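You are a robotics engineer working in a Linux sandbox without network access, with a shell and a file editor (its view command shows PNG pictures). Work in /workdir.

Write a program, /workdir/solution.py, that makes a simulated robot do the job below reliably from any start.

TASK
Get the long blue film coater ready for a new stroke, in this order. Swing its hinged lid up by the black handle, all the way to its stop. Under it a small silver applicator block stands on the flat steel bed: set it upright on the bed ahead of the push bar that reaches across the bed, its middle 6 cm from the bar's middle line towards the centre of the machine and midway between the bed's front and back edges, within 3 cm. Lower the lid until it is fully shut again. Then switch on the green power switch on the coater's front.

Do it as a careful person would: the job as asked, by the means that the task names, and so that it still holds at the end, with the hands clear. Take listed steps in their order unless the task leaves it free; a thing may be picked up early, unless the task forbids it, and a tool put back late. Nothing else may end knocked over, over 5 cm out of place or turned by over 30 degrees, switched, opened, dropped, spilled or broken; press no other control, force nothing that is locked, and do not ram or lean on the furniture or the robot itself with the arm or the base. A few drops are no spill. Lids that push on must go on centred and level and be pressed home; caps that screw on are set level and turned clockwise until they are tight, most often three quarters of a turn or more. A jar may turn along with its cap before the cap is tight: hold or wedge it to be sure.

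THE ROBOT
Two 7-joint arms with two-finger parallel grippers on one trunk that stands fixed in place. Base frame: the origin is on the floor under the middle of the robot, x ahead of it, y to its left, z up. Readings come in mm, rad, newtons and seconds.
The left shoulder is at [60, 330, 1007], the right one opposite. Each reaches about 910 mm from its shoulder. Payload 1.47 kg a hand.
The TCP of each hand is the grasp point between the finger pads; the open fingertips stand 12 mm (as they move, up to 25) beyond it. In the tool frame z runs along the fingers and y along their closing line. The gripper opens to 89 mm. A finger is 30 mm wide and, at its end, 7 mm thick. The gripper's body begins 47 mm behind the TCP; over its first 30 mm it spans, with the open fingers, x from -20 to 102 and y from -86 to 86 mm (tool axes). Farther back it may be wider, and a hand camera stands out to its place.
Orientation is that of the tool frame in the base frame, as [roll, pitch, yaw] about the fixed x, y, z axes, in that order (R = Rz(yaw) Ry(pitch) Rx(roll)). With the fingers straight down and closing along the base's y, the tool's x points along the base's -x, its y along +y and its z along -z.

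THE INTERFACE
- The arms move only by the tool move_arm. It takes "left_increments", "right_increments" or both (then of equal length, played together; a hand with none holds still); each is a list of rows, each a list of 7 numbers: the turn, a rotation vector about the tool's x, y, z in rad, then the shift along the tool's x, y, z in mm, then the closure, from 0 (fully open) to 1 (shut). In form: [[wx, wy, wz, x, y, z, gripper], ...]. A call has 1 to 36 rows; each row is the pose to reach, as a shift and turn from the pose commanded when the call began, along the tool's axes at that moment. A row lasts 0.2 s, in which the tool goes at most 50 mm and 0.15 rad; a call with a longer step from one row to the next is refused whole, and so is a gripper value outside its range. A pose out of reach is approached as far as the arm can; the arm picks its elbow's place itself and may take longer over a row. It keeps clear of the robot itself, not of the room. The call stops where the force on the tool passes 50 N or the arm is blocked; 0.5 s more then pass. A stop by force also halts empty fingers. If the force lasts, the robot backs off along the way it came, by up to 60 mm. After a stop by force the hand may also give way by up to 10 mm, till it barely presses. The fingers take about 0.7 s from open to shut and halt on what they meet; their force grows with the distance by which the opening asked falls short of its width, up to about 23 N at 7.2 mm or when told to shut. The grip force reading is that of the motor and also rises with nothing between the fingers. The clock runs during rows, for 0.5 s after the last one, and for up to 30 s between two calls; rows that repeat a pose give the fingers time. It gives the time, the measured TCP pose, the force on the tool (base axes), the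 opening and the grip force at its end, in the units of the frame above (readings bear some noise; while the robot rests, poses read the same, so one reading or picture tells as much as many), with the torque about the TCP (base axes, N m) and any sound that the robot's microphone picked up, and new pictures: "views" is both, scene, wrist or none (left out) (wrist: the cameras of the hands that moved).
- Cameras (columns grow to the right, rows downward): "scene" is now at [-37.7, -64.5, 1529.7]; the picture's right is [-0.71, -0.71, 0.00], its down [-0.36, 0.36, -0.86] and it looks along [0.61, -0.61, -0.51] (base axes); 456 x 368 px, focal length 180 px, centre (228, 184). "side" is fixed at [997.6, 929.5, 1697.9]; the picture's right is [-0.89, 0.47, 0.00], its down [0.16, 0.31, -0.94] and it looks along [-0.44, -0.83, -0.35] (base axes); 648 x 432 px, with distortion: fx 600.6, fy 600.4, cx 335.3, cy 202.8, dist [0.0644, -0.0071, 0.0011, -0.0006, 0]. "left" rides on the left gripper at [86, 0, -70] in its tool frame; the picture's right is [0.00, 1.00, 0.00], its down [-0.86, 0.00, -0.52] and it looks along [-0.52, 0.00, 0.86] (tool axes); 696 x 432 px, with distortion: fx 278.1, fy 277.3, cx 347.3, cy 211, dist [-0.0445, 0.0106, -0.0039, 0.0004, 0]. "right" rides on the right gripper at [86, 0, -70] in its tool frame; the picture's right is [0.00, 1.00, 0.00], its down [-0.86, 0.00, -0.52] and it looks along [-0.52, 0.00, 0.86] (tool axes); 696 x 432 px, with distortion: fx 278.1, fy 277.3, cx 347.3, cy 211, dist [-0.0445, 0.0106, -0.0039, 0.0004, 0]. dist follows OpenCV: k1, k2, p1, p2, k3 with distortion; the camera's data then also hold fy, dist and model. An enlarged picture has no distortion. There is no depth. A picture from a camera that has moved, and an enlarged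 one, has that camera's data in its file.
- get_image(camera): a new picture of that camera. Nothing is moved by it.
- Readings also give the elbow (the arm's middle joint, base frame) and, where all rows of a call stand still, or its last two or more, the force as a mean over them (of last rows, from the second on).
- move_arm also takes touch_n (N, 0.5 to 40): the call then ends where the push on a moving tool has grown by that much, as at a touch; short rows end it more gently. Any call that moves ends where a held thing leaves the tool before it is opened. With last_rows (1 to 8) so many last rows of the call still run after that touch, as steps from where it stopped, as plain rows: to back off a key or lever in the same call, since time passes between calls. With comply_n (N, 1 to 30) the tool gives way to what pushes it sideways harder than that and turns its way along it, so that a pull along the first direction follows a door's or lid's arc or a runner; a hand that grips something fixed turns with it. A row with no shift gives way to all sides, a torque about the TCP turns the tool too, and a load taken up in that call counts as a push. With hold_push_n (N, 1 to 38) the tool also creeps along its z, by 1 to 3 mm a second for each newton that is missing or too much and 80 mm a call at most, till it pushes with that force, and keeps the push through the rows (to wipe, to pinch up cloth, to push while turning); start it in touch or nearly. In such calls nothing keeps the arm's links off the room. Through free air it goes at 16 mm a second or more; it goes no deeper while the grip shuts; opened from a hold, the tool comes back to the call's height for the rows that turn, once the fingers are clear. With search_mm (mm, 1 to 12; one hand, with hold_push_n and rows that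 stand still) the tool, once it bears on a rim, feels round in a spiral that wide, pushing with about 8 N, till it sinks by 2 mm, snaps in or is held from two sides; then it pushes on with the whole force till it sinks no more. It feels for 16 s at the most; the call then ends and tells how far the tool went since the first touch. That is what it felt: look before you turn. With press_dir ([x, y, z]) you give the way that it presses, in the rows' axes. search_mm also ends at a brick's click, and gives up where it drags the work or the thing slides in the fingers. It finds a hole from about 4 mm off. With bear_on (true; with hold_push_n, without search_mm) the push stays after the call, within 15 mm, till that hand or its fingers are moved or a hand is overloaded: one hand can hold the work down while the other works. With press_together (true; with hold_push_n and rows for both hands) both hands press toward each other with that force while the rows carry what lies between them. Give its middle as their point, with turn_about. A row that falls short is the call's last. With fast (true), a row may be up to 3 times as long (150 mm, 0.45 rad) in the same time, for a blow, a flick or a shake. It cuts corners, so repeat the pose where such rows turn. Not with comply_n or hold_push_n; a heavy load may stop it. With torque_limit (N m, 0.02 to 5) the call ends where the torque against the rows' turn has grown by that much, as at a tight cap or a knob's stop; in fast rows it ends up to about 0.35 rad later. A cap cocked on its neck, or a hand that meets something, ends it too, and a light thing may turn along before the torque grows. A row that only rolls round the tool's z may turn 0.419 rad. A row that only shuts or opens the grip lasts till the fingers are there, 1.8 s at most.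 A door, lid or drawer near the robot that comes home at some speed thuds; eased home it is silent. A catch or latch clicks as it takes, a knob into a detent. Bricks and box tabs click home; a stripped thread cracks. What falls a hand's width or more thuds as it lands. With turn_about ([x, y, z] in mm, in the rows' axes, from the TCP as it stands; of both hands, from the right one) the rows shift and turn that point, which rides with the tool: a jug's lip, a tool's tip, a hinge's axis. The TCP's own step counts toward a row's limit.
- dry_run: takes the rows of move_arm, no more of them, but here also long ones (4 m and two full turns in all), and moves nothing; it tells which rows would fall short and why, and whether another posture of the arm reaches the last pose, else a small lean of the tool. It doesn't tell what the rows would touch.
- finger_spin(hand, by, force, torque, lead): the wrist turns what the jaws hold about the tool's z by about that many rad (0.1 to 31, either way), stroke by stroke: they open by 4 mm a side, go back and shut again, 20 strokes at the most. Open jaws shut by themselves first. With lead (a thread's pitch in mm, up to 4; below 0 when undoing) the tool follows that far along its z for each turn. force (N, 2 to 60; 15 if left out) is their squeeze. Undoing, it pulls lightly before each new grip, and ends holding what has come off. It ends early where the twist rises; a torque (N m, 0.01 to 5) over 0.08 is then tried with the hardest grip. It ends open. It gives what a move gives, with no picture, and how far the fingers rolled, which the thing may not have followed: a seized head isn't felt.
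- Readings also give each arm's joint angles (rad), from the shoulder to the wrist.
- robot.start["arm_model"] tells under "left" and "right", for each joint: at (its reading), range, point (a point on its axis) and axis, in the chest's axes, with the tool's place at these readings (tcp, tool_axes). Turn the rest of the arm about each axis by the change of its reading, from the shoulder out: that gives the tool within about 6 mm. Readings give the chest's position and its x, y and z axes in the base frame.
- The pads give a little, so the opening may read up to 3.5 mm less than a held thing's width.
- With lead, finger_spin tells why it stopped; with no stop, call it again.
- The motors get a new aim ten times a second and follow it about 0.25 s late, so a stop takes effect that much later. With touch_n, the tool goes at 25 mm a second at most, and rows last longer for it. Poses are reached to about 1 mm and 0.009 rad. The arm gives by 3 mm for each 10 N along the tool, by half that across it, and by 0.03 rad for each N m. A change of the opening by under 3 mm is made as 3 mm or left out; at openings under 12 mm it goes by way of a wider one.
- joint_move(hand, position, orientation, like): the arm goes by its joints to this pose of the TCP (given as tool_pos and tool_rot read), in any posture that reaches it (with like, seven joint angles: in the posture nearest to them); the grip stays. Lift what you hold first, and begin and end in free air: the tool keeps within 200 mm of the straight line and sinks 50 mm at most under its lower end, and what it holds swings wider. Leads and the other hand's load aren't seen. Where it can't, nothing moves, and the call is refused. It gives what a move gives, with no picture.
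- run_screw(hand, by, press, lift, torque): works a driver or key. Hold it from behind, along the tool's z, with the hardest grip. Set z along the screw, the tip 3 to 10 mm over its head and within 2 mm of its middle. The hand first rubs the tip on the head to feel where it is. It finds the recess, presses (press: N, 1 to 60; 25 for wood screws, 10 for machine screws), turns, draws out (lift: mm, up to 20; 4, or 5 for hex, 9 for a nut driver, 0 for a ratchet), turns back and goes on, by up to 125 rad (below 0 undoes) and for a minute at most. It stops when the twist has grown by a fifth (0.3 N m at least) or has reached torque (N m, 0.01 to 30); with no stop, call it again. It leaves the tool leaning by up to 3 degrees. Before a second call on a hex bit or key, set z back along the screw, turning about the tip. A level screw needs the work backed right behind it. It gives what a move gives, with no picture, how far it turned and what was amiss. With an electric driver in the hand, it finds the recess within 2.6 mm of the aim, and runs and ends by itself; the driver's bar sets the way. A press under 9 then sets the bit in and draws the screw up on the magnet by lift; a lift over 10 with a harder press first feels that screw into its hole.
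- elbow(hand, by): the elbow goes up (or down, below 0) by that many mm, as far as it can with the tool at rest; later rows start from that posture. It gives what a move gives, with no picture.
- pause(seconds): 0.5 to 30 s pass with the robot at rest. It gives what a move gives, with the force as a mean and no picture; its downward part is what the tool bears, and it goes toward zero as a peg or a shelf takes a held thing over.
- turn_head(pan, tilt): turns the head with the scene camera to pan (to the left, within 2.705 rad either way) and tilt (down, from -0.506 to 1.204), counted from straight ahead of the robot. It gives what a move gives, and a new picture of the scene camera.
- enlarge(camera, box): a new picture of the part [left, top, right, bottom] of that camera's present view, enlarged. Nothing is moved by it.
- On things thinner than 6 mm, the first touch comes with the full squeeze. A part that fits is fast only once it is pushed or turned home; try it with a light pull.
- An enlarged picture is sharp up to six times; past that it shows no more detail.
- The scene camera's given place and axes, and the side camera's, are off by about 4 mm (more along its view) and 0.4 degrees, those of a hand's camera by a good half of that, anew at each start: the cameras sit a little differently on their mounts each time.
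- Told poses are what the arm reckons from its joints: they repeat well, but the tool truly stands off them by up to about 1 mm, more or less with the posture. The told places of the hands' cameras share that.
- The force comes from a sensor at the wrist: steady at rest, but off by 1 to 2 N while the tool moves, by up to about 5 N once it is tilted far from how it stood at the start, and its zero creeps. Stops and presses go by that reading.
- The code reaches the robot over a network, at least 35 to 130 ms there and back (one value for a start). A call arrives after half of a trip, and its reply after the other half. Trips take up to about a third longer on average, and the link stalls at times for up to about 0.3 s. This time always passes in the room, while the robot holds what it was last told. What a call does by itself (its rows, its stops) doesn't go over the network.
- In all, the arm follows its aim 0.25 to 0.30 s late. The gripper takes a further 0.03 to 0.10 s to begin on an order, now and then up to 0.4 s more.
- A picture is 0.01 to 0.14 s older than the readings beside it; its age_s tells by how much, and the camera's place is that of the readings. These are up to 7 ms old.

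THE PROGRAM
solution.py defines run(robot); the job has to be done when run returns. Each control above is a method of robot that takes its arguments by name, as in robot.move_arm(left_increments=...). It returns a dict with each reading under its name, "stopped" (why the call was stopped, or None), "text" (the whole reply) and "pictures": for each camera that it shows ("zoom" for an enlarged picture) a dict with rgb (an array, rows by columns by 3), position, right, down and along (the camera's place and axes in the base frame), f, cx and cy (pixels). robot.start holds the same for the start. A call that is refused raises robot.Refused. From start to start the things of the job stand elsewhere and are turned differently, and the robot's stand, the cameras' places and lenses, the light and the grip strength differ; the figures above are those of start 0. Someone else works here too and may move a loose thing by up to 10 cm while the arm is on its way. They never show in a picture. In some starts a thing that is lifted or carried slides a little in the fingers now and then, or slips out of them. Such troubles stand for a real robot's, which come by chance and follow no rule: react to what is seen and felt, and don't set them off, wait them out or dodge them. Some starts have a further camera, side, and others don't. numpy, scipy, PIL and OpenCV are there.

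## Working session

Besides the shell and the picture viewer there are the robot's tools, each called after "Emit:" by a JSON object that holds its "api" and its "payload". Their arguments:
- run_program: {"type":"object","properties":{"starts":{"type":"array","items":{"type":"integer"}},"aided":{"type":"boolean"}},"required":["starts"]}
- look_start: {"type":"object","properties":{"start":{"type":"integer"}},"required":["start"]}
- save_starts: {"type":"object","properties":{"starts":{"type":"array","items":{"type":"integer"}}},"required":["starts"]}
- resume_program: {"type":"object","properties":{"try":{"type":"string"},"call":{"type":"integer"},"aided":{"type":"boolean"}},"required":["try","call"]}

Start 0 reads:
time_s: 0.0
left_tool_pos: [326.9, 329.8, 1229.5]
left_tool_rot: [3.14, 0.0, 3.14]
left_ft_force: [0.0, 0.0, 0.0]
left_ft_torque: [0.0, 0.0, 0.0]
left_width: 88.7
left_grip_force: 0.0
left_joint angles: [1.564, -0.915, -0.569, 1.689, -0.559, 2.203, -2.306]
left_elbow: [86.9, 535.0, 1221.0]
right_tool_pos: [327.1, -330.0, 1229.5]
right_tool_rot: [-3.141, 0.0, 3.141]
right_ft_force: [0.0, 0.0, 0.0]
right_ft_torque: [0.0, 0.0, 0.0]
right_width: 88.7
right_grip_force: 0.1
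right_joint angles: [1.136, -0.731, -0.52, 1.724, -0.382, 2.046, -2.59]
right_elbow: [15.9, -487.9, 1256.0]
chest position: [-0.0, -0.0, 1007.2]
chest axes: [[1.0, 0.0, 0.0], [0.0, 1.0, 0.0], [0.0, 0.0, 1.0]]
head pan, tilt: [-0.787, 0.539]
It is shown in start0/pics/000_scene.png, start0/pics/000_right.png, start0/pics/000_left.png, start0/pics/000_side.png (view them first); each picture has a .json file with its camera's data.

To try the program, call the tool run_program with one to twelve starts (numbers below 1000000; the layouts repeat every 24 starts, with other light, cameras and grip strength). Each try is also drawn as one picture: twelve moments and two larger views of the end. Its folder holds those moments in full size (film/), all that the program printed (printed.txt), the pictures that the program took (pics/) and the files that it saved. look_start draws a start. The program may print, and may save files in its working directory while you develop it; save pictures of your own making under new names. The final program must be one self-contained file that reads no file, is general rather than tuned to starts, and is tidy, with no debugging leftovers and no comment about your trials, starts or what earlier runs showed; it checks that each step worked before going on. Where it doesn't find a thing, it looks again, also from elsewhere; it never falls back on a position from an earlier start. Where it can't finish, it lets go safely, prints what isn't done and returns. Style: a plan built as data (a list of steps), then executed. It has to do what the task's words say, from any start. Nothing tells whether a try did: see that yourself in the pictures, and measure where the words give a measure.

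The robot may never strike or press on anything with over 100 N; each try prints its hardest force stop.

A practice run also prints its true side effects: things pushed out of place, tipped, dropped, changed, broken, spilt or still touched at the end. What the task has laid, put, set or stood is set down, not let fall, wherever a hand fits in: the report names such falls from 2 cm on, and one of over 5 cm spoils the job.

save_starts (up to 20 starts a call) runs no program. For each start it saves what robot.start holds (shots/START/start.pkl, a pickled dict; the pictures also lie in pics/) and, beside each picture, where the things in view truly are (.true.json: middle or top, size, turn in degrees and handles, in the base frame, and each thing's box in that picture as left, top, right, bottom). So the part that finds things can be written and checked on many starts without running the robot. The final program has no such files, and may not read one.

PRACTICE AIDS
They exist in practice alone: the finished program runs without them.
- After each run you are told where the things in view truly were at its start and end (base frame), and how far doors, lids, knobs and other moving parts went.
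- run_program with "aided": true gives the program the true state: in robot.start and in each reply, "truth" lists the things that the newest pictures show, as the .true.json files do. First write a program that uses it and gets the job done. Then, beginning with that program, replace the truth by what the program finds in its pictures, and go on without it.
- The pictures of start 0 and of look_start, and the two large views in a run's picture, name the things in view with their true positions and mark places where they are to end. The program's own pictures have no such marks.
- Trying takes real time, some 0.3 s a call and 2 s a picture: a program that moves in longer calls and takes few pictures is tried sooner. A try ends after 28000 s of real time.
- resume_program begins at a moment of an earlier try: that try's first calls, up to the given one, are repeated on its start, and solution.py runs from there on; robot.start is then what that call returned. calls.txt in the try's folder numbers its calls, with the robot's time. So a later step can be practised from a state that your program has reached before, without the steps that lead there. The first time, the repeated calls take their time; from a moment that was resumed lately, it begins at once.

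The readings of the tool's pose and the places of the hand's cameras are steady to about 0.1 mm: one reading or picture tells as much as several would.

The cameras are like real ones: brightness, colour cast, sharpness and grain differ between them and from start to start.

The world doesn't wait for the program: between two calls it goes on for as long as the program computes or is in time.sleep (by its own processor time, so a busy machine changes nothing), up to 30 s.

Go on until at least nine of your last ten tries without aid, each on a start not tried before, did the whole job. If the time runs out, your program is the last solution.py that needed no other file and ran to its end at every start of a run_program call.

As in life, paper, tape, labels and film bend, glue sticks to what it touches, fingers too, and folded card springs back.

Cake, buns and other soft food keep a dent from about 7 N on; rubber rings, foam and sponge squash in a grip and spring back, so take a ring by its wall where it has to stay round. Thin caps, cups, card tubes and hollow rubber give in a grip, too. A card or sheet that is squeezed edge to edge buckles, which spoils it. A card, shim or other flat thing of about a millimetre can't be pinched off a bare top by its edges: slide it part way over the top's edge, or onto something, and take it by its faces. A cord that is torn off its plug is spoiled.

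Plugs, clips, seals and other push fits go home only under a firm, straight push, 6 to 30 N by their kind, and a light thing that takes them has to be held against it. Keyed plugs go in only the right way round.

```bash
cd /workdir; ls -laR . | head -50; cat start0/pics/*.json
```

```text
.:
total 16
drwxr-xr-x  4 agent agent 4096 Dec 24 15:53 .
drwxr-xr-x 22 root  root  4096 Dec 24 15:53 ..
drwxr-xr-x  2 agent agent 4096 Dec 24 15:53 pics
drwxr-xr-x  3 agent agent 4096 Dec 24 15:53 start0

./pics:
total 8
drwxr-xr-x 2 agent agent 4096 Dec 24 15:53 .
drwxr-xr-x 4 agent agent 4096 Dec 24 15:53 ..

./start0:
total 12
drwxr-xr-x 3 agent agent 4096 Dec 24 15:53 .
drwxr-xr-x 4 agent agent 4096 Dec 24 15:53 ..
drwxr-xr-x 2 agent agent 4096 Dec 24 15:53 pics

./start0/pics:
total 1484
drwxr-xr-x 2 agent agent   4096 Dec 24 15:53 .
drwxr-xr-x 3 agent agent   4096 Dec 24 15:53 ..
-rw-r--r-- 1 agent agent    271 Jan  1  1970 000_left.json
-rw-r--r-- 1 agent agent 448263 Jan  1  1970 000_left.png
-rw-r--r-- 1 agent agent    273 Jan  1  1970 000_right.json
-rw-r--r-- 1 agent agent 380545 Jan  1  1970 000_right.png
-rw-r--r-- 1 agent agent    195 Jan  1  1970 000_scene.json
-rw-r--r-- 1 agent agent 273660 Jan  1  1970 000_scene.png
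-rw-r--r-- 1 agent agent    274 Jan  1  1970 000_side.json
-rw-r--r-- 1 agent agent 385903 Jan  1  1970 000_side.png
{"position": [241.6, 330.4, 1299.3], "right": [0.0019, 1.0, 0.0015], "down": [0.8566, -0.0023, 0.5158], "along": [0.5158, 0.0004, -0.8566], "f": 278.1, "cx": 347.3, "cy": 211.0, "fy": 277.3, "dist": [-0.0445, 0.0106, -0.0039, 0.0004, 0], "model": "radial", "age_s": 0.09}{"position": [241.4, -329.0, 1300.1], "right": [0.0014, 1.0, 0.0012], "down": [0.8563, -0.0017, 0.5164], "along": [0.5164, 0.0003, -0.8563], "f": 278.1, "cx": 347.3, "cy": 211.0, "fy": 277.3, "dist": [-0.0445, 0.0106, -0.0039, 0.0004, 0], "model": "radial", "age_s": 0.075}{"position": [-37.7, -64.5, 1529.7], "right": [-0.7082, -0.706, 0.0], "down": [-0.3622, 0.3634, -0.8583], "along": [0.606, -0.6079, -0.5131], "f": 180.3, "cx": 228.0, "cy": 184.0, "age_s": 0.095}{"position": [997.6, 929.5, 1697.9], "right": [-0.8851, 0.4655, 0.0], "down": [0.1629, 0.3098, -0.9367], "along": [-0.436, -0.8291, -0.3501], "f": 600.6, "cx": 335.3, "cy": 202.8, "fy": 600.4, "dist": [0.0644, -0.0071, 0.0011, -0.0006, 0], "model": "radial", "age_s": 0.078}
```

View /workdir/start0/pics/000_scene.png

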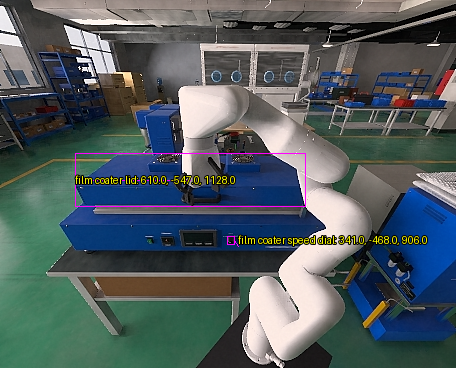

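View /workdir/start0/pics/000_right.png

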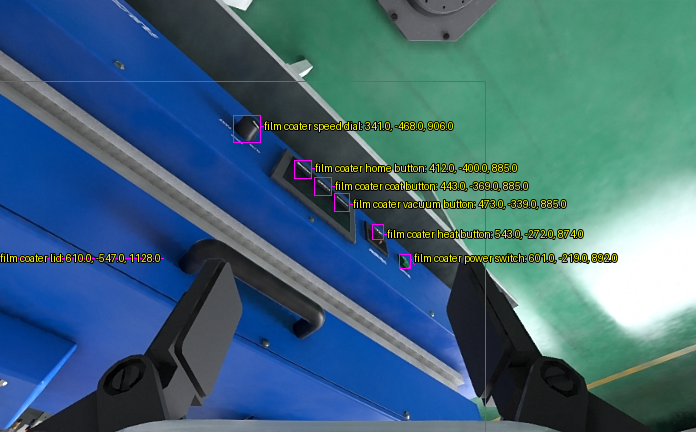

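View /workdir/start0/pics/000_left.png

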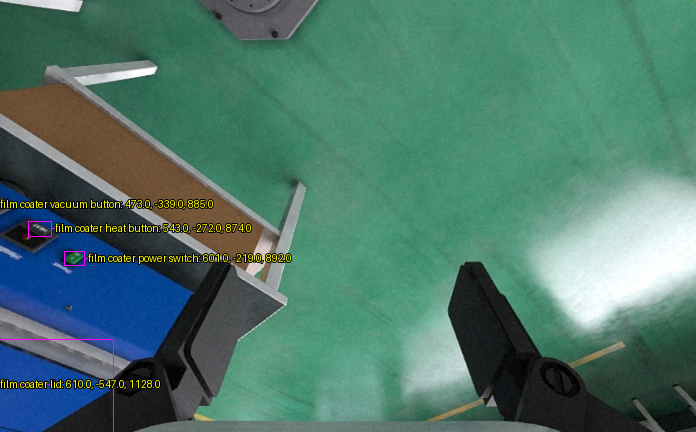

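View /workdir/start0/pics/000_side.png

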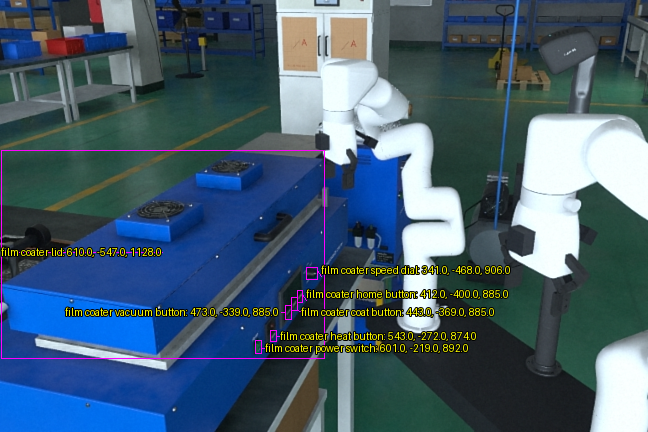

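Emit:
{"api": "save_starts", "payload": {"starts": [0,1,2,3,4,5,6,7,8,9,10,11]}}

```text
shots/0: start.pkl, pics/000_scene.true.json, pics/000_right.true.json, pics/000_left.true.json, pics/000_side.true.json
shots/1: start.pkl, pics/000_scene.true.json, pics/000_right.true.json, pics/000_left.true.json, pics/000_side.true.json
shots/2: start.pkl, pics/000_scene.true.json, pics/000_right.true.json, pics/000_left.true.json, pics/000_side.true.json
shots/3: start.pkl, pics/000_scene.true.json, pics/000_right.true.json, pics/000_left.true.json, pics/000_side.true.json
shots/4: start.pkl, pics/000_scene.true.json, pics/000_right.true.json, pics/000_left.true.json, pics/000_side.true.json
shots/5: start.pkl, pics/000_scene.true.json, pics/000_right.true.json, pics/000_left.true.json, pics/000_side.true.json
shots/6: start.pkl, pics/000_scene.true.json, pics/000_right.true.json, pics/000_left.true.json, pics/000_side.true.json
shots/7: start.pkl, pics/000_scene.true.json, pics/000_right.true.json, pics/000_left.true.json, pics/000_side.true.json
shots/8: start.pkl, pics/000_scene.true.json, pics/000_right.true.json, pics/000_left.true.json, pics/000_side.true.json
shots/9: start.pkl, pics/000_scene.true.json, pics/000_right.true.json, pics/000_left.true.json, pics/000_side.true.json
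shots/10: start.pkl, pics/000_scene.true.json, pics/000_right.true.json, pics/000_left.true.json, pics/000_side.true.json
shots/11: start.pkl, pics/000_scene.true.json, pics/000_right.true.json, pics/000_left.true.json, pics/000_side.true.json
```

```bash
cd /workdir; ls -R shots | head -40; python3 -c "import cv2, numpy, scipy, sys; print(cv2.__version__, numpy.__version__, scipy.__version__, sys.version)"; nproc; free -g
```

```text
shots:
0
1
10
11
2
3
4
5
6
7
8
9

shots/0:
pics
start.pkl

shots/0/pics:
000_left.json
000_left.png
000_left.true.json
000_right.json
000_right.png
000_right.true.json
000_scene.json
000_scene.png
000_scene.true.json
000_side.json
000_side.png
000_side.true.json

shots/1:
pics
start.pkl

shots/1/pics:
000_left.json
000_left.png
000_left.true.json
4.12.0 2.3.5 1.16.1 3.13.15 (main, Aug  5 2026, 12:25:43) [GCC 15.3.0]
2
               total        used        free      shared  buff/cache   available
Mem:               3           0           3           0           0           3
Swap:              0           0           0
```

```bash
cd /workdir; cat shots/0/pics/*.true.json; echo; python3 -c "
import pickle,pprint
d=pickle.load(open('shots/0/start.pkl','rb'))
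for k,v in d.items():
    if k=='pictures':
        for c,p in v.items(): print(c,{a:(b if a!='rgb' else b.shape) for a,b in p.items()})
    else: print(k, pprint.pformat(v,width=200))
"
```

```text
{"time_s": 0.0, "things": [{"name": "film coater lid", "centre": [610.0, -547.0, 1128.0], "handles": [[457.0, -411.0, 1092.0]], "moves": "turns", "axis": [0.71, 0.71, 0.0], "pivot": [727.0, -656.0, 1085.0], "now": -0.0, "shut_open": [0.0, 75.0], "box": [-14, 339, 113, 434]}, {"name": "film coater power switch", "centre": [601.0, -219.0, 892.0], "handles": [[597.0, -215.0, 900.0]], "moves": "turns", "axis": [0.71, 0.71, 0.0], "pivot": [602.0, -221.0, 892.0], "now": -12.0, "shut_open": [-12.0, 12.0], "box": [64, 251, 84, 265]}, {"name": "film coater speed dial", "centre": [341.0, -468.0, 906.0], "handles": [[339.0, -466.0, 906.0]], "moves": "turns", "axis": [0.71, -0.71, 0.0], "pivot": [350.0, -477.0, 906.0], "now": 0.0, "shut_open": [0.0, 120.0]}, {"name": "film coater home button", "centre": [412.0, -400.0, 885.0], "handles": [[411.0, -398.0, 885.0]], "moves": "slides", "axis": [0.71, -0.71, 0.0], "now": -0.0, "shut_open": [0.0, 2.0]}, {"name": "film coater coat button", "centre": [443.0, -369.0, 885.0], "handles": [[442.0, -368.0, 885.0]], "moves": "slides", "axis": [0.71, -0.71, 0.0], "now": -0.0, "shut_open": [0.0, 2.0]}, {"name": "film coater vacuum button", "centre": [473.0, -339.0, 885.0], "handles": [[472.0, -338.0, 885.0]], "moves": "slides", "axis": [0.71, -0.71, 0.0], "now": -0.0, "shut_open": [0.0, 2.0], "box": [-16, 198, -8, 207]}, {"name": "film coater heat button", "centre": [543.0, -272.0, 874.0], "handles": [[541.0, -271.0, 874.0]], "moves": "slides", "axis": [0.71, -0.71, 0.0], "now": -0.0, "shut_open": [0.0, 2.0], "box": [28, 221, 51, 236]}]}{"time_s": 0.0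, "things": [{"name": "film coater lid", "centre": [610.0, -547.0, 1128.0], "handles": [[457.0, -411.0, 1092.0]], "moves": "turns", "axis": [0.71, 0.71, 0.0], "pivot": [727.0, -656.0, 1085.0], "now": -0.0, "shut_open": [0.0, 75.0], "box": [-17, 81, 485, 434]}, {"name": "film coater power switch", "centre": [601.0, -219.0, 892.0], "handles": [[597.0, -215.0, 900.0]], "moves": "turns", "axis": [0.71, 0.71, 0.0], "pivot": [602.0, -221.0, 892.0], "now": -12.0, "shut_open": [-12.0, 12.0], "box": [399, 254, 410, 268]}, {"name": "film coater speed dial", "centre": [341.0, -468.0, 906.0], "handles": [[339.0, -466.0, 906.0]], "moves": "turns", "axis": [0.71, -0.71, 0.0], "pivot": [350.0, -477.0, 906.0], "now": 0.0, "shut_open": [0.0, 120.0], "box": [233, 115, 260, 142]}, {"name": "film coater home button", "centre": [412.0, -400.0, 885.0], "handles": [[411.0, -398.0, 885.0]], "moves": "slides", "axis": [0.71, -0.71, 0.0], "now": -0.0, "shut_open": [0.0, 2.0], "box": [294, 160, 311, 178]}, {"name": "film coater coat button", "centre": [443.0, -369.0, 885.0], "handles": [[442.0, -368.0, 885.0]], "moves": "slides", "axis": [0.71, -0.71, 0.0], "now": -0.0, "shut_open": [0.0, 2.0], "box": [314, 177, 331, 195]}, {"name": "film coater vacuum button", "centre": [473.0, -339.0, 885.0], "handles": [[472.0, -338.0, 885.0]], "moves": "slides", "axis": [0.71, -0.71, 0.0], "now": -0.0, "shut_open": [0.0, 2.0], "box": [334, 193, 349, 211]}, {"name": "film coater heat button", "centre": [543.0, -272.0, 874.0], "handles": [[541.0, -271.0, 874.0]], "moves": "slides", "axis": [0.71, -0.71, 0.0], "now": -0.0, "shut_open": [0.0, 2.0], "box": [372, 224, 383, 239]}]}{"time_s": 0.0, "things": [{"name": "film coater lid", "centre": [610.0, -547.0, 1128.0], "handles": [[457.0, -411.0, 1092.0]], "moves": "turns",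 "axis": [0.71, 0.71, 0.0], "pivot": [727.0, -656.0, 1085.0], "now": -0.0, "shut_open": [0.0, 75.0], "box": [75, 153, 305, 206]}, {"name": "film coater power switch", "centre": [601.0, -219.0, 892.0], "handles": [[597.0, -215.0, 900.0]], "moves": "turns", "axis": [0.71, 0.71, 0.0], "pivot": [602.0, -221.0, 892.0], "now": -12.0, "shut_open": [-12.0, 12.0]}, {"name": "film coater speed dial", "centre": [341.0, -468.0, 906.0], "handles": [[339.0, -466.0, 906.0]], "moves": "turns", "axis": [0.71, -0.71, 0.0], "pivot": [350.0, -477.0, 906.0], "now": 0.0, "shut_open": [0.0, 120.0], "box": [227, 236, 234, 244]}, {"name": "film coater home button", "centre": [412.0, -400.0, 885.0], "handles": [[411.0, -398.0, 885.0]], "moves": "slides", "axis": [0.71, -0.71, 0.0], "now": -0.0, "shut_open": [0.0, 2.0]}, {"name": "film coater coat button", "centre": [443.0, -369.0, 885.0], "handles": [[442.0, -368.0, 885.0]], "moves": "slides", "axis": [0.71, -0.71, 0.0], "now": -0.0, "shut_open": [0.0, 2.0]}, {"name": "film coater vacuum button", "centre": [473.0, -339.0, 885.0], "handles": [[472.0, -338.0, 885.0]], "moves": "slides", "axis": [0.71, -0.71, 0.0], "now": -0.0, "shut_open": [0.0, 2.0]}, {"name": "film coater heat button", "centre": [543.0, -272.0, 874.0], "handles": [[541.0, -271.0, 874.0]], "moves": "slides", "axis": [0.71, -0.71, 0.0], "now": -0.0, "shut_open": [0.0, 2.0]}]}{"time_s": 0.0, "things": [{"name": "film coater lid", "centre": [610.0, -547.0, 1128.0], "handles": [[457.0, -411.0, 1092.0]], "moves": "turns", "axis": [0.71, 0.71, 0.0], "pivot": [727.0, -656.0, 1085.0], "now": -0.0, "shut_open": [0.0, 75.0], "box": [1, 150, 324, 358]}, {"name": "film coater power switch", "centre": [601.0, -219.0, 892.0], "handles": [[597.0, -215.0, 900.0]], "moves": "turns", "axis": [0.71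, 0.71, 0.0], "pivot": [602.0, -221.0, 892.0], "now": -12.0, "shut_open": [-12.0, 12.0], "box": [255, 340, 261, 353]}, {"name": "film coater speed dial", "centre": [341.0, -468.0, 906.0], "handles": [[339.0, -466.0, 906.0]], "moves": "turns", "axis": [0.71, -0.71, 0.0], "pivot": [350.0, -477.0, 906.0], "now": 0.0, "shut_open": [0.0, 120.0], "box": [306, 267, 317, 279]}, {"name": "film coater home button", "centre": [412.0, -400.0, 885.0], "handles": [[411.0, -398.0, 885.0]], "moves": "slides", "axis": [0.71, -0.71, 0.0], "now": -0.0, "shut_open": [0.0, 2.0], "box": [297, 290, 302, 302]}, {"name": "film coater coat button", "centre": [443.0, -369.0, 885.0], "handles": [[442.0, -368.0, 885.0]], "moves": "slides", "axis": [0.71, -0.71, 0.0], "now": -0.0, "shut_open": [0.0, 2.0], "box": [291, 297, 297, 310]}, {"name": "film coater vacuum button", "centre": [473.0, -339.0, 885.0], "handles": [[472.0, -338.0, 885.0]], "moves": "slides", "axis": [0.71, -0.71, 0.0], "now": -0.0, "shut_open": [0.0, 2.0], "box": [285, 305, 291, 319]}, {"name": "film coater heat button", "centre": [543.0, -272.0, 874.0], "handles": [[541.0, -271.0, 874.0]], "moves": "slides", "axis": [0.71, -0.71, 0.0], "now": -0.0, "shut_open": [0.0, 2.0], "box": [270, 330, 276, 341]}]}
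stopped None
text ('time_s: 0.0\n'
 'left_tool_pos: [326.9, 329.8, 1229.5]\n'
 'left_tool_rot: [3.14, 0.0, 3.14]\n'
 'left_ft_force: [0.0, 0.0, 0.0]\n'
 'left_ft_torque: [0.0, 0.0, 0.0]\n'
 'left_width: 88.7\n'
 'left_grip_force: 0.0\n'
 'left_joint angles: [1.564, -0.915, -0.569, 1.689, -0.559, 2.203, -2.306]\n'
 'left_elbow: [86.9, 535.0, 1221.0]\n'
 'right_tool_pos: [327.1, -330.0, 1229.5]\n'
 'right_tool_rot: [-3.141, 0.0, 3.141]\n'
 'right_ft_force: [0.0, 0.0, 0.0]\n'
 'right_ft_torque: [0.0, 0.0, 0.0]\n'
 'right_width: 88.7\n'
 'right_grip_force: 0.1\n'
 'right_joint angles: [1.136, -0.731, -0.52, 1.724, -0.382, 2.046, -2.59]\n'
 'right_elbow: [15.9, -487.9, 1256.0]\n'
 'chest position: [-0.0, -0.0, 1007.2]\n'
 'chest axes: [[1.0, 0.0, 0.0], [0.0, 1.0, 0.0], [0.0, 0.0, 1.0]]\n'
 'head pan, tilt: [-0.787, 0.539]')
time_s 0.0
left_tool_pos [326.9, 329.8, 1229.5]
left_tool_rot [3.14, 0.0, 3.14]
left_ft_force [0.0, 0.0, 0.0]
left_ft_torque [0.0, 0.0, 0.0]
left_width 88.7
left_grip_force 0.0
left_joint angles [1.564, -0.915, -0.569, 1.689, -0.559, 2.203, -2.306]
left_elbow [86.9, 535.0, 1221.0]
right_tool_pos [327.1, -330.0, 1229.5]
right_tool_rot [-3.141, 0.0, 3.141]
right_ft_force [0.0, 0.0, 0.0]
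right_ft_torque [0.0, 0.0, 0.0]
right_width 88.7
right_grip_force 0.1
right_joint angles [1.136, -0.731, -0.52, 1.724, -0.382, 2.046, -2.59]
right_elbow [15.9, -487.9, 1256.0]
chest position [-0.0, -0.0, 1007.2]
chest axes [[1.0, 0.0, 0.0], [0.0, 1.0, 0.0], [0.0, 0.0, 1.0]]
head pan, tilt [-0.787, 0.539]
scene {'position': array([ -37.7,  -64.5, 1529.7]), 'right': array([-0.7082, -0.706 ,  0.    ]), 'down': array([-0.3622,  0.3634, -0.8583]), 'along': array([ 0.606 , -0.6079, -0.5131]), 'f': 180.3, 'cx': 228.0, 'cy': 184.0, 'age_s': 0.095, 'rgb': (368, 456, 3)}
right {'position': array([ 241.4, -329. , 1300.1]), 'right': array([0.0014, 1.    , 0.0012]), 'down': array([ 0.8563, -0.0017,  0.5164]), 'along': array([ 5.164e-01,  3.000e-04, -8.563e-01]), 'f': 278.1, 'cx': 347.3, 'cy': 211.0, 'fy': 277.3, 'dist': array([-0.0445,  0.0106, -0.0039,  0.0004,  0.    ]), 'model': 'radial', 'age_s': 0.075, 'rgb': (432, 696, 3)}
left {'position': array([ 241.6,  330.4, 1299.3]), 'right': array([0.0019, 1.    , 0.0015]), 'down': array([ 0.8566, -0.0023,  0.5158]), 'along': array([ 5.158e-01,  4.000e-04, -8.566e-01]), 'f': 278.1, 'cx': 347.3, 'cy': 211.0, 'fy': 277.3, 'dist': array([-0.0445,  0.0106, -0.0039,  0.0004,  0.    ]), 'model': 'radial', 'age_s': 0.09, 'rgb': (432, 696, 3)}
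side {'position': array([ 997.6,  929.5, 1697.9]), 'right': array([-0.8851,  0.4655,  0.    ]), 'down': array([ 0.1629,  0.3098, -0.9367]), 'along': array([-0.436 , -0.8291, -0.3501]), 'f': 600.6, 'cx': 335.3, 'cy': 202.8, 'fy': 600.4, 'dist': array([ 0.0644, -0.0071,  0.0011, -0.0006,  0.    ]), 'model': 'radial', 'age_s': 0.078, 'rgb': (432, 648, 3)}
arm_model {'left': {'at': [1.56312, -0.91385, -0.56915, 1.68896, -0.55763, 2.2033, -2.30488],
          'axis': [[0.0, 0.0, -1.0], [1.0, 0.0077, 0.0], [0.0061, -0.7918, -0.6107], [0.8398, 0.3356, -0.4267], [-0.5398, 0.6, -0.5904], [0.7432, 0.6691, 0.0005], [0.0002, -0.001, 1.0]],
          'point': [[60.0, 330.0, 0.0], [60.0, 330.0, 0.0], [58.2, 562.0, 178.9], [86.7, 535.2, 214.0], [276.1, 386.0, 469.3], [276.1, 386.0, 469.3], [326.9, 329.6, 372.2]],
          'range': [[-3.05433, 3.05433], [-2.02458, 2.05949], [-3.05433, 3.05433], [-0.05236, 3.15905], [-3.05433, 3.05433], [-1.65806, 3.10669], [-3.05433, 3.05433]],
          'slides': [False, False, False, False, False, False, False],
          'tcp': [326.9, 329.7, 222.4],
          'tool_axes': [[-1.0, 0.0011, 0.0002], [0.0011, 1.0, 0.001], [-0.0002, 0.001, -1.0]]},
 'right': {'at': [1.13656, -0.73042, -0.52011, 1.72491, -0.38223, 2.04553, -2.58989],
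           'axis': [[0.0, 0.0, 1.0], [-0.9072, 0.4208, 0.0], [-0.2808, -0.6053, 0.7449], [-0.6315, 0.7009, 0.3316], [0.7573, 0.4657, 0.4578], [-0.5238, 0.8518, 0.0], [0.0006, 0.0004, -1.0]],
           'point': [[60.0, -330.0, 0.0], [60.0, -330.0, 0.0], [-22.3, -507.3, 218.2], [15.7, -487.5, 248.6], [262.2, -369.9, 469.4], [262.2, -369.9, 469.4], [327.0, -330.0, 372.4]],
           'range': [[-3.05433, 3.05433], [-2.02458, 2.05949], [-3.05433, 3.05433], [-0.05236, 3.15905], [-3.05433, 3.05433], [-1.65806, 3.10669], [-3.05433, 3.05433]],
           'slides': [False, False, False, False, False, False, False],
           'tcp': [327.1, -330.0, 222.6],
           'tool_axes': [[-1.0, 0.0003, -0.0006], [0.0003, 1.0, 0.0004], [0.0006, 0.0004, -1.0]]}}
```

Emit:
{"api": "save_starts", "payload": {"starts": [12,13,14,15,16,17,18,19,20,21,22,23]}}

```text
shots/12: start.pkl, pics/000_scene.true.json, pics/000_right.true.json, pics/000_left.true.json, pics/000_side.true.json
shots/13: start.pkl, pics/000_scene.true.json, pics/000_right.true.json, pics/000_left.true.json, pics/000_side.true.json
shots/14: start.pkl, pics/000_scene.true.json, pics/000_right.true.json, pics/000_left.true.json, pics/000_side.true.json
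shots/15: start.pkl, pics/000_scene.true.json, pics/000_right.true.json, pics/000_left.true.json, pics/000_side.true.json
shots/16: start.pkl, pics/000_scene.true.json, pics/000_right.true.json, pics/000_left.true.json, pics/000_side.true.json
shots/17: start.pkl, pics/000_scene.true.json, pics/000_right.true.json, pics/000_left.true.json, pics/000_side.true.json
shots/18: start.pkl, pics/000_scene.true.json, pics/000_right.true.json, pics/000_left.true.json, pics/000_side.true.json
shots/19: start.pkl, pics/000_scene.true.json, pics/000_right.true.json, pics/000_left.true.json, pics/000_side.true.json
shots/20: start.pkl, pics/000_scene.true.json, pics/000_right.true.json, pics/000_left.true.json, pics/000_side.true.json
shots/21: start.pkl, pics/000_scene.true.json, pics/000_right.true.json, pics/000_left.true.json, pics/000_side.true.json
shots/22: start.pkl, pics/000_scene.true.json, pics/000_right.true.json, pics/000_left.true.json, pics/000_side.true.json
shots/23: start.pkl, pics/000_scene.true.json, pics/000_right.true.json, pics/000_left.true.json, pics/000_side.true.json
```

```bash
cd /workdir; cat > survey.py <<'E'
import pickle,json,glob,numpy as np
from PIL import Image
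for s in range(24):
    d=pickle.load(open(f'shots/{s}/start.pkl','rb'))
    T={}
    for f in glob.glob(f'shots/{s}/pics/*.true.json'):
        for t in json.load(open(f))['things']: T[t['name']]=t
    l=T['film coater lid']; sw=T['film coater power switch']; dl=T.get('film coater speed dial')
    h=np.array(l['handles'][0]); p=np.array(l['pivot'])
    u=np.array(sw['pivot'])-np.array(dl['pivot'])
    hb=np.array(T['film coater heat button']['centre'])-np.array(T['film coater home button']['centre'])
    ax=np.array(l['axis']); ax/=np.linalg.norm(ax)
    n=np.array([ax[1],-ax[0],0])
    rel=lambda q:[round(float(v),0) for v in (np.dot(q-h,ax),np.dot(q-h,n),q[2]-h[2])]
    print(s,list(d['pictures']),'h',h,'yaw',round(np.degrees(np.arctan2(ax[1],ax[0])),1),'piv',rel(p),'sw',rel(np.array(sw['pivot'])),l['shut_open'],sw['now'],d['right_tool_pos'],d['left_tool_pos'],d['head pan, tilt'],d['chest position'], len(T))
for cam,(w,h) in (('scene',(456,368)),('right',(696,432))):
    W=Image.new('RGB',(456*4,(h*456//w)*6))
    for s in range(24):
        W.paste(Image.open(f'shots/{s}/pics/000_{cam}.png').resize((456,h*456//w)),((s%4)*456,(s//4)*(h*456//w)))
    W.save(f'pics/all_{cam}.png')
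E
python3 survey.py
```

```text
0 ['scene', 'right', 'left', 'side'] h [ 457. -411. 1092.] yaw 45.0 piv [18.0, 364.0, -7.0] sw [237.0, -32.0, -200.0] [0.0, 75.0] -12.0 [327.1, -330.0, 1229.5] [326.9, 329.8, 1229.5] [-0.787, 0.539] [-0.0, -0.0, 1007.2] 7
1 ['scene', 'right', 'left', 'side'] h [ 422. -447. 1092.] yaw 45.0 piv [18.0, 364.0, -7.0] sw [238.0, -33.0, -200.0] [0.0, 75.0] -12.0 [327.0, -330.1, 1229.6] [326.7, 329.8, 1229.8] [-0.709, 0.55] [0.1, 0.1, 1007.0] 7
2 ['scene', 'right', 'left', 'side'] h [ 457. -411. 1092.] yaw 45.0 piv [18.0, 364.0, -7.0] sw [237.0, -32.0, -200.0] [0.0, 75.0] -12.0 [327.6, -329.7, 1229.5] [327.1, 329.8, 1229.9] [-0.752, 0.504] [0.1, -0.1, 1007.0] 7
3 ['scene', 'right', 'left', 'side'] h [ 422. -447. 1092.] yaw 45.0 piv [18.0, 364.0, -7.0] sw [238.0, -33.0, -200.0] [0.0, 75.0] -12.0 [327.0, -329.9, 1229.4] [327.0, 329.9, 1229.4] [-0.691, 0.527] [0.0, 0.0, 1006.9] 7Traceback (most recent call last):
  File "/workdir/survey.py", line 10, in <module>
    u=np.array(sw['pivot'])-np.array(dl['pivot'])
                                     ~~^^^^^^^^^
TypeError: 'NoneType' object is not subscriptable
```

```bash
cd /workdir; sed -i '/^    u=np/d;/^    hb=np/d' survey.py; python3 survey.py
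```

```text
0 ['scene', 'right', 'left', 'side'] h [ 457. -411. 1092.] yaw 45.0 piv [18.0, 364.0, -7.0] sw [237.0, -32.0, -200.0] [0.0, 75.0] -12.0 [327.1, -330.0, 1229.5] [326.9, 329.8, 1229.5] [-0.787, 0.539] [-0.0, -0.0, 1007.2] 7
1 ['scene', 'right', 'left', 'side'] h [ 422. -447. 1092.] yaw 45.0 piv [18.0, 364.0, -7.0] sw [238.0, -33.0, -200.0] [0.0, 75.0] -12.0 [327.0, -330.1, 1229.6] [326.7, 329.8, 1229.8] [-0.709, 0.55] [0.1, 0.1, 1007.0] 7
2 ['scene', 'right', 'left', 'side'] h [ 457. -411. 1092.] yaw 45.0 piv [18.0, 364.0, -7.0] sw [237.0, -32.0, -200.0] [0.0, 75.0] -12.0 [327.6, -329.7, 1229.5] [327.1, 329.8, 1229.9] [-0.752, 0.504] [0.1, -0.1, 1007.0] 7
3 ['scene', 'right', 'left', 'side'] h [ 422. -447. 1092.] yaw 45.0 piv [18.0, 364.0, -7.0] sw [238.0, -33.0, -200.0] [0.0, 75.0] -12.0 [327.0, -329.9, 1229.4] [327.0, 329.9, 1229.4] [-0.691, 0.527] [0.0, 0.0, 1006.9] 7
4 ['scene', 'right', 'left', 'side'] h [ 411.  457. 1092.] yaw 135.0 piv [18.0, 364.0, -7.0] sw [237.0, -32.0, -200.0] [0.0, 75.0] -12.0 [326.9, -330.2, 1229.4] [185.5, 710.1, 1229.7] [0.574, 0.541] [-0.1, -0.1, 1007.0] 4
5 ['scene', 'right', 'left', 'side'] h [ 422. -447. 1092.] yaw 45.0 piv [18.0, 364.0, -7.0] sw [238.0, -33.0, -200.0] [0.0, 75.0] -12.0 [326.7, -329.7, 1229.7] [327.1, 329.3, 1229.2] [-0.695, 0.525] [-0.0, 0.1, 1006.9] 7
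6 ['scene', 'right', 'left', 'side'] h [ 422. -447. 1092.] yaw 45.0 piv [18.0, 364.0, -7.0] sw [238.0, -33.0, -200.0] [0.0, 75.0] -12.0 [327.0, -330.2, 1229.5] [327.2, 329.8, 1230.0] [-0.717, 0.527] [0.1, 0.0, 1007.0] 7
7 ['scene', 'right', 'left', 'side'] h [ 422. -447. 1092.] yaw 45.0 piv [18.0, 364.0, -7.0] sw [238.0, -33.0, -200.0] [0.0, 75.0] -12.0 [326.9, -330.0, 1229.3] [327.2, 329.8, 1229.5] [-0.693, 0.614] [-0.0, -0.1, 1006.8] 7
8 ['scene', 'right', 'left', 'side'] h [ 422. -447. 1092.] yaw 45.0 piv [18.0, 364.0, -7.0] sw [238.0, -33.0, -200.0] [0.0, 75.0] -12.0 [327.1, -329.8, 1229.3] [326.8, 329.8, 1229.4] [-0.703, 0.483] [0.1, -0.2, 1007.0] 7
9 ['scene', 'right', 'left', 'side'] h [ 482.  386. 1092.] yaw 135.0 piv [18.0, 364.0, -7.0] sw [238.0, -32.0, -200.0] [0.0, 75.0] -12.0 [327.2, -329.7, 1229.6] [327.0, 329.5, 1229.3] [0.944, 0.607] [-0.1, -0.2, 1007.1] 7
10 ['scene', 'right', 'left', 'side'] h [ 386. -482. 1092.] yaw 45.0 piv [18.0, 364.0, -7.0] sw [238.0, -32.0, -200.0] [0.0, 75.0] -12.0 [327.0, -329.7, 1229.7] [326.9, 330.1, 1229.5] [-0.463, 0.534] [-0.2, -0.2, 1007.3] 7
11 ['scene', 'right', 'left', 'side'] h [ 422. -447. 1092.] yaw 45.0 piv [18.0, 364.0, -7.0] sw [238.0, -33.0, -200.0] [0.0, 75.0] -12.0 [326.5, -330.4, 1229.6] [327.1, 330.3, 1229.3] [-0.723, 0.522] [-0.1, -0.0, 1006.8] 7
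12 ['scene', 'right', 'left', 'side'] h [ 422. -447. 1092.] yaw 45.0 piv [18.0, 364.0, -7.0] sw [238.0, -33.0, -200.0] [0.0, 75.0] -12.0 [327.0, -330.1, 1228.5] [326.9, 329.9, 1229.3] [-0.695, 0.515] [-0.1, 0.2, 1007.0] 7
13 ['scene', 'right', 'left', 'side'] h [ 422. -447. 1092.] yaw 45.0 piv [18.0, 364.0, -7.0] sw [238.0, -33.0, -200.0] [0.0, 75.0] -12.0 [327.3, -330.3, 1230.1] [326.8, 329.9, 1229.9] [-0.73, 0.513] [-0.0, -0.1, 1007.1] 7
14 ['scene', 'right', 'left', 'side'] h [ 422. -447. 1092.] yaw 45.0 piv [18.0, 364.0, -7.0] sw [238.0, -33.0, -200.0] [0.0, 75.0] -12.0 [327.1, -329.5, 1229.5] [327.2, 329.9, 1229.5] [-0.693, 0.534] [0.1, -0.1, 1007.1] 7
15 ['scene', 'right', 'left', 'side'] h [ 422. -447. 1092.] yaw 45.0 piv [18.0, 364.0, -7.0] sw [238.0, -33.0, -200.0] [0.0, 75.0] -12.0 [327.2, -330.2, 1229.5] [327.0, 329.8, 1229.9] [-0.733, 0.515] [-0.0, 0.2, 1007.1] 7
16 ['scene', 'right', 'left', 'side'] h [ 422. -447. 1092.] yaw 45.0 piv [18.0, 364.0, -7.0] sw [238.0, -33.0, -200.0] [0.0, 75.0] -12.0 [327.0, -329.6, 1229.3] [327.0, 330.2, 1229.7] [-0.728, 0.506] [-0.1, 0.1, 1006.9] 7
17 ['scene', 'right', 'left', 'side'] h [ 386. -482. 1092.] yaw 45.0 piv [18.0, 364.0, -7.0] sw [238.0, -32.0, -200.0] [0.0, 75.0] -12.0 [327.3, -329.7, 1229.5] [327.6, 330.7, 1229.7] [-0.428, 0.609] [-0.0, -0.1, 1006.9] 7
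18 ['scene', 'right', 'left', 'side'] h [ 422. -447. 1092.] yaw 45.0 piv [18.0, 364.0, -7.0] sw [238.0, -33.0, -200.0] [0.0, 75.0] -12.0 [327.5, -330.2, 1229.4] [327.4, 330.2, 1229.6] [-0.731, 0.574] [-0.0, 0.0, 1006.9] 7
19 ['scene', 'right', 'left', 'side'] h [ 422. -447. 1092.] yaw 45.0 piv [18.0, 364.0, -7.0] sw [238.0, -33.0, -200.0] [0.0, 75.0] -12.0 [326.8, -329.8, 1229.5] [327.2, 330.2, 1229.5] [-0.702, 0.483] [0.1, 0.1, 1006.9] 7
20 ['scene', 'right', 'left', 'side'] h [ 457. -411. 1092.] yaw 45.0 piv [18.0, 364.0, -7.0] sw [237.0, -32.0, -200.0] [0.0, 75.0] -12.0 [326.6, -329.2, 1228.9] [327.2, 330.1, 1229.3] [-0.831, 0.539] [0.2, -0.1, 1006.9] 7
21 ['scene', 'right', 'left', 'side'] h [ 422. -447. 1092.] yaw 45.0 piv [18.0, 364.0, -7.0] sw [238.0, -33.0, -200.0] [0.0, 75.0] -12.0 [326.8, -330.2, 1229.3] [326.8, 331.0, 1229.6] [-0.719, 0.504] [-0.1, -0.0, 1007.0] 7
22 ['scene', 'right', 'left', 'side'] h [ 422. -447. 1092.] yaw 45.0 piv [18.0, 364.0, -7.0] sw [238.0, -33.0, -200.0] [0.0, 75.0] -12.0 [327.8, -330.4, 1229.5] [326.7, 329.2, 1230.0] [-0.691, 0.578] [0.2, 0.0, 1007.2] 7
23 ['scene', 'right', 'left', 'side'] h [ 457. -411. 1092.] yaw 45.0 piv [18.0, 364.0, -7.0] sw [237.0, -32.0, -200.0] [0.0, 75.0] -12.0 [326.9, -330.2, 1229.5] [327.5, 330.1, 1229.2] [-0.798, 0.536] [-0.1, 0.2, 1006.9] 7
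```

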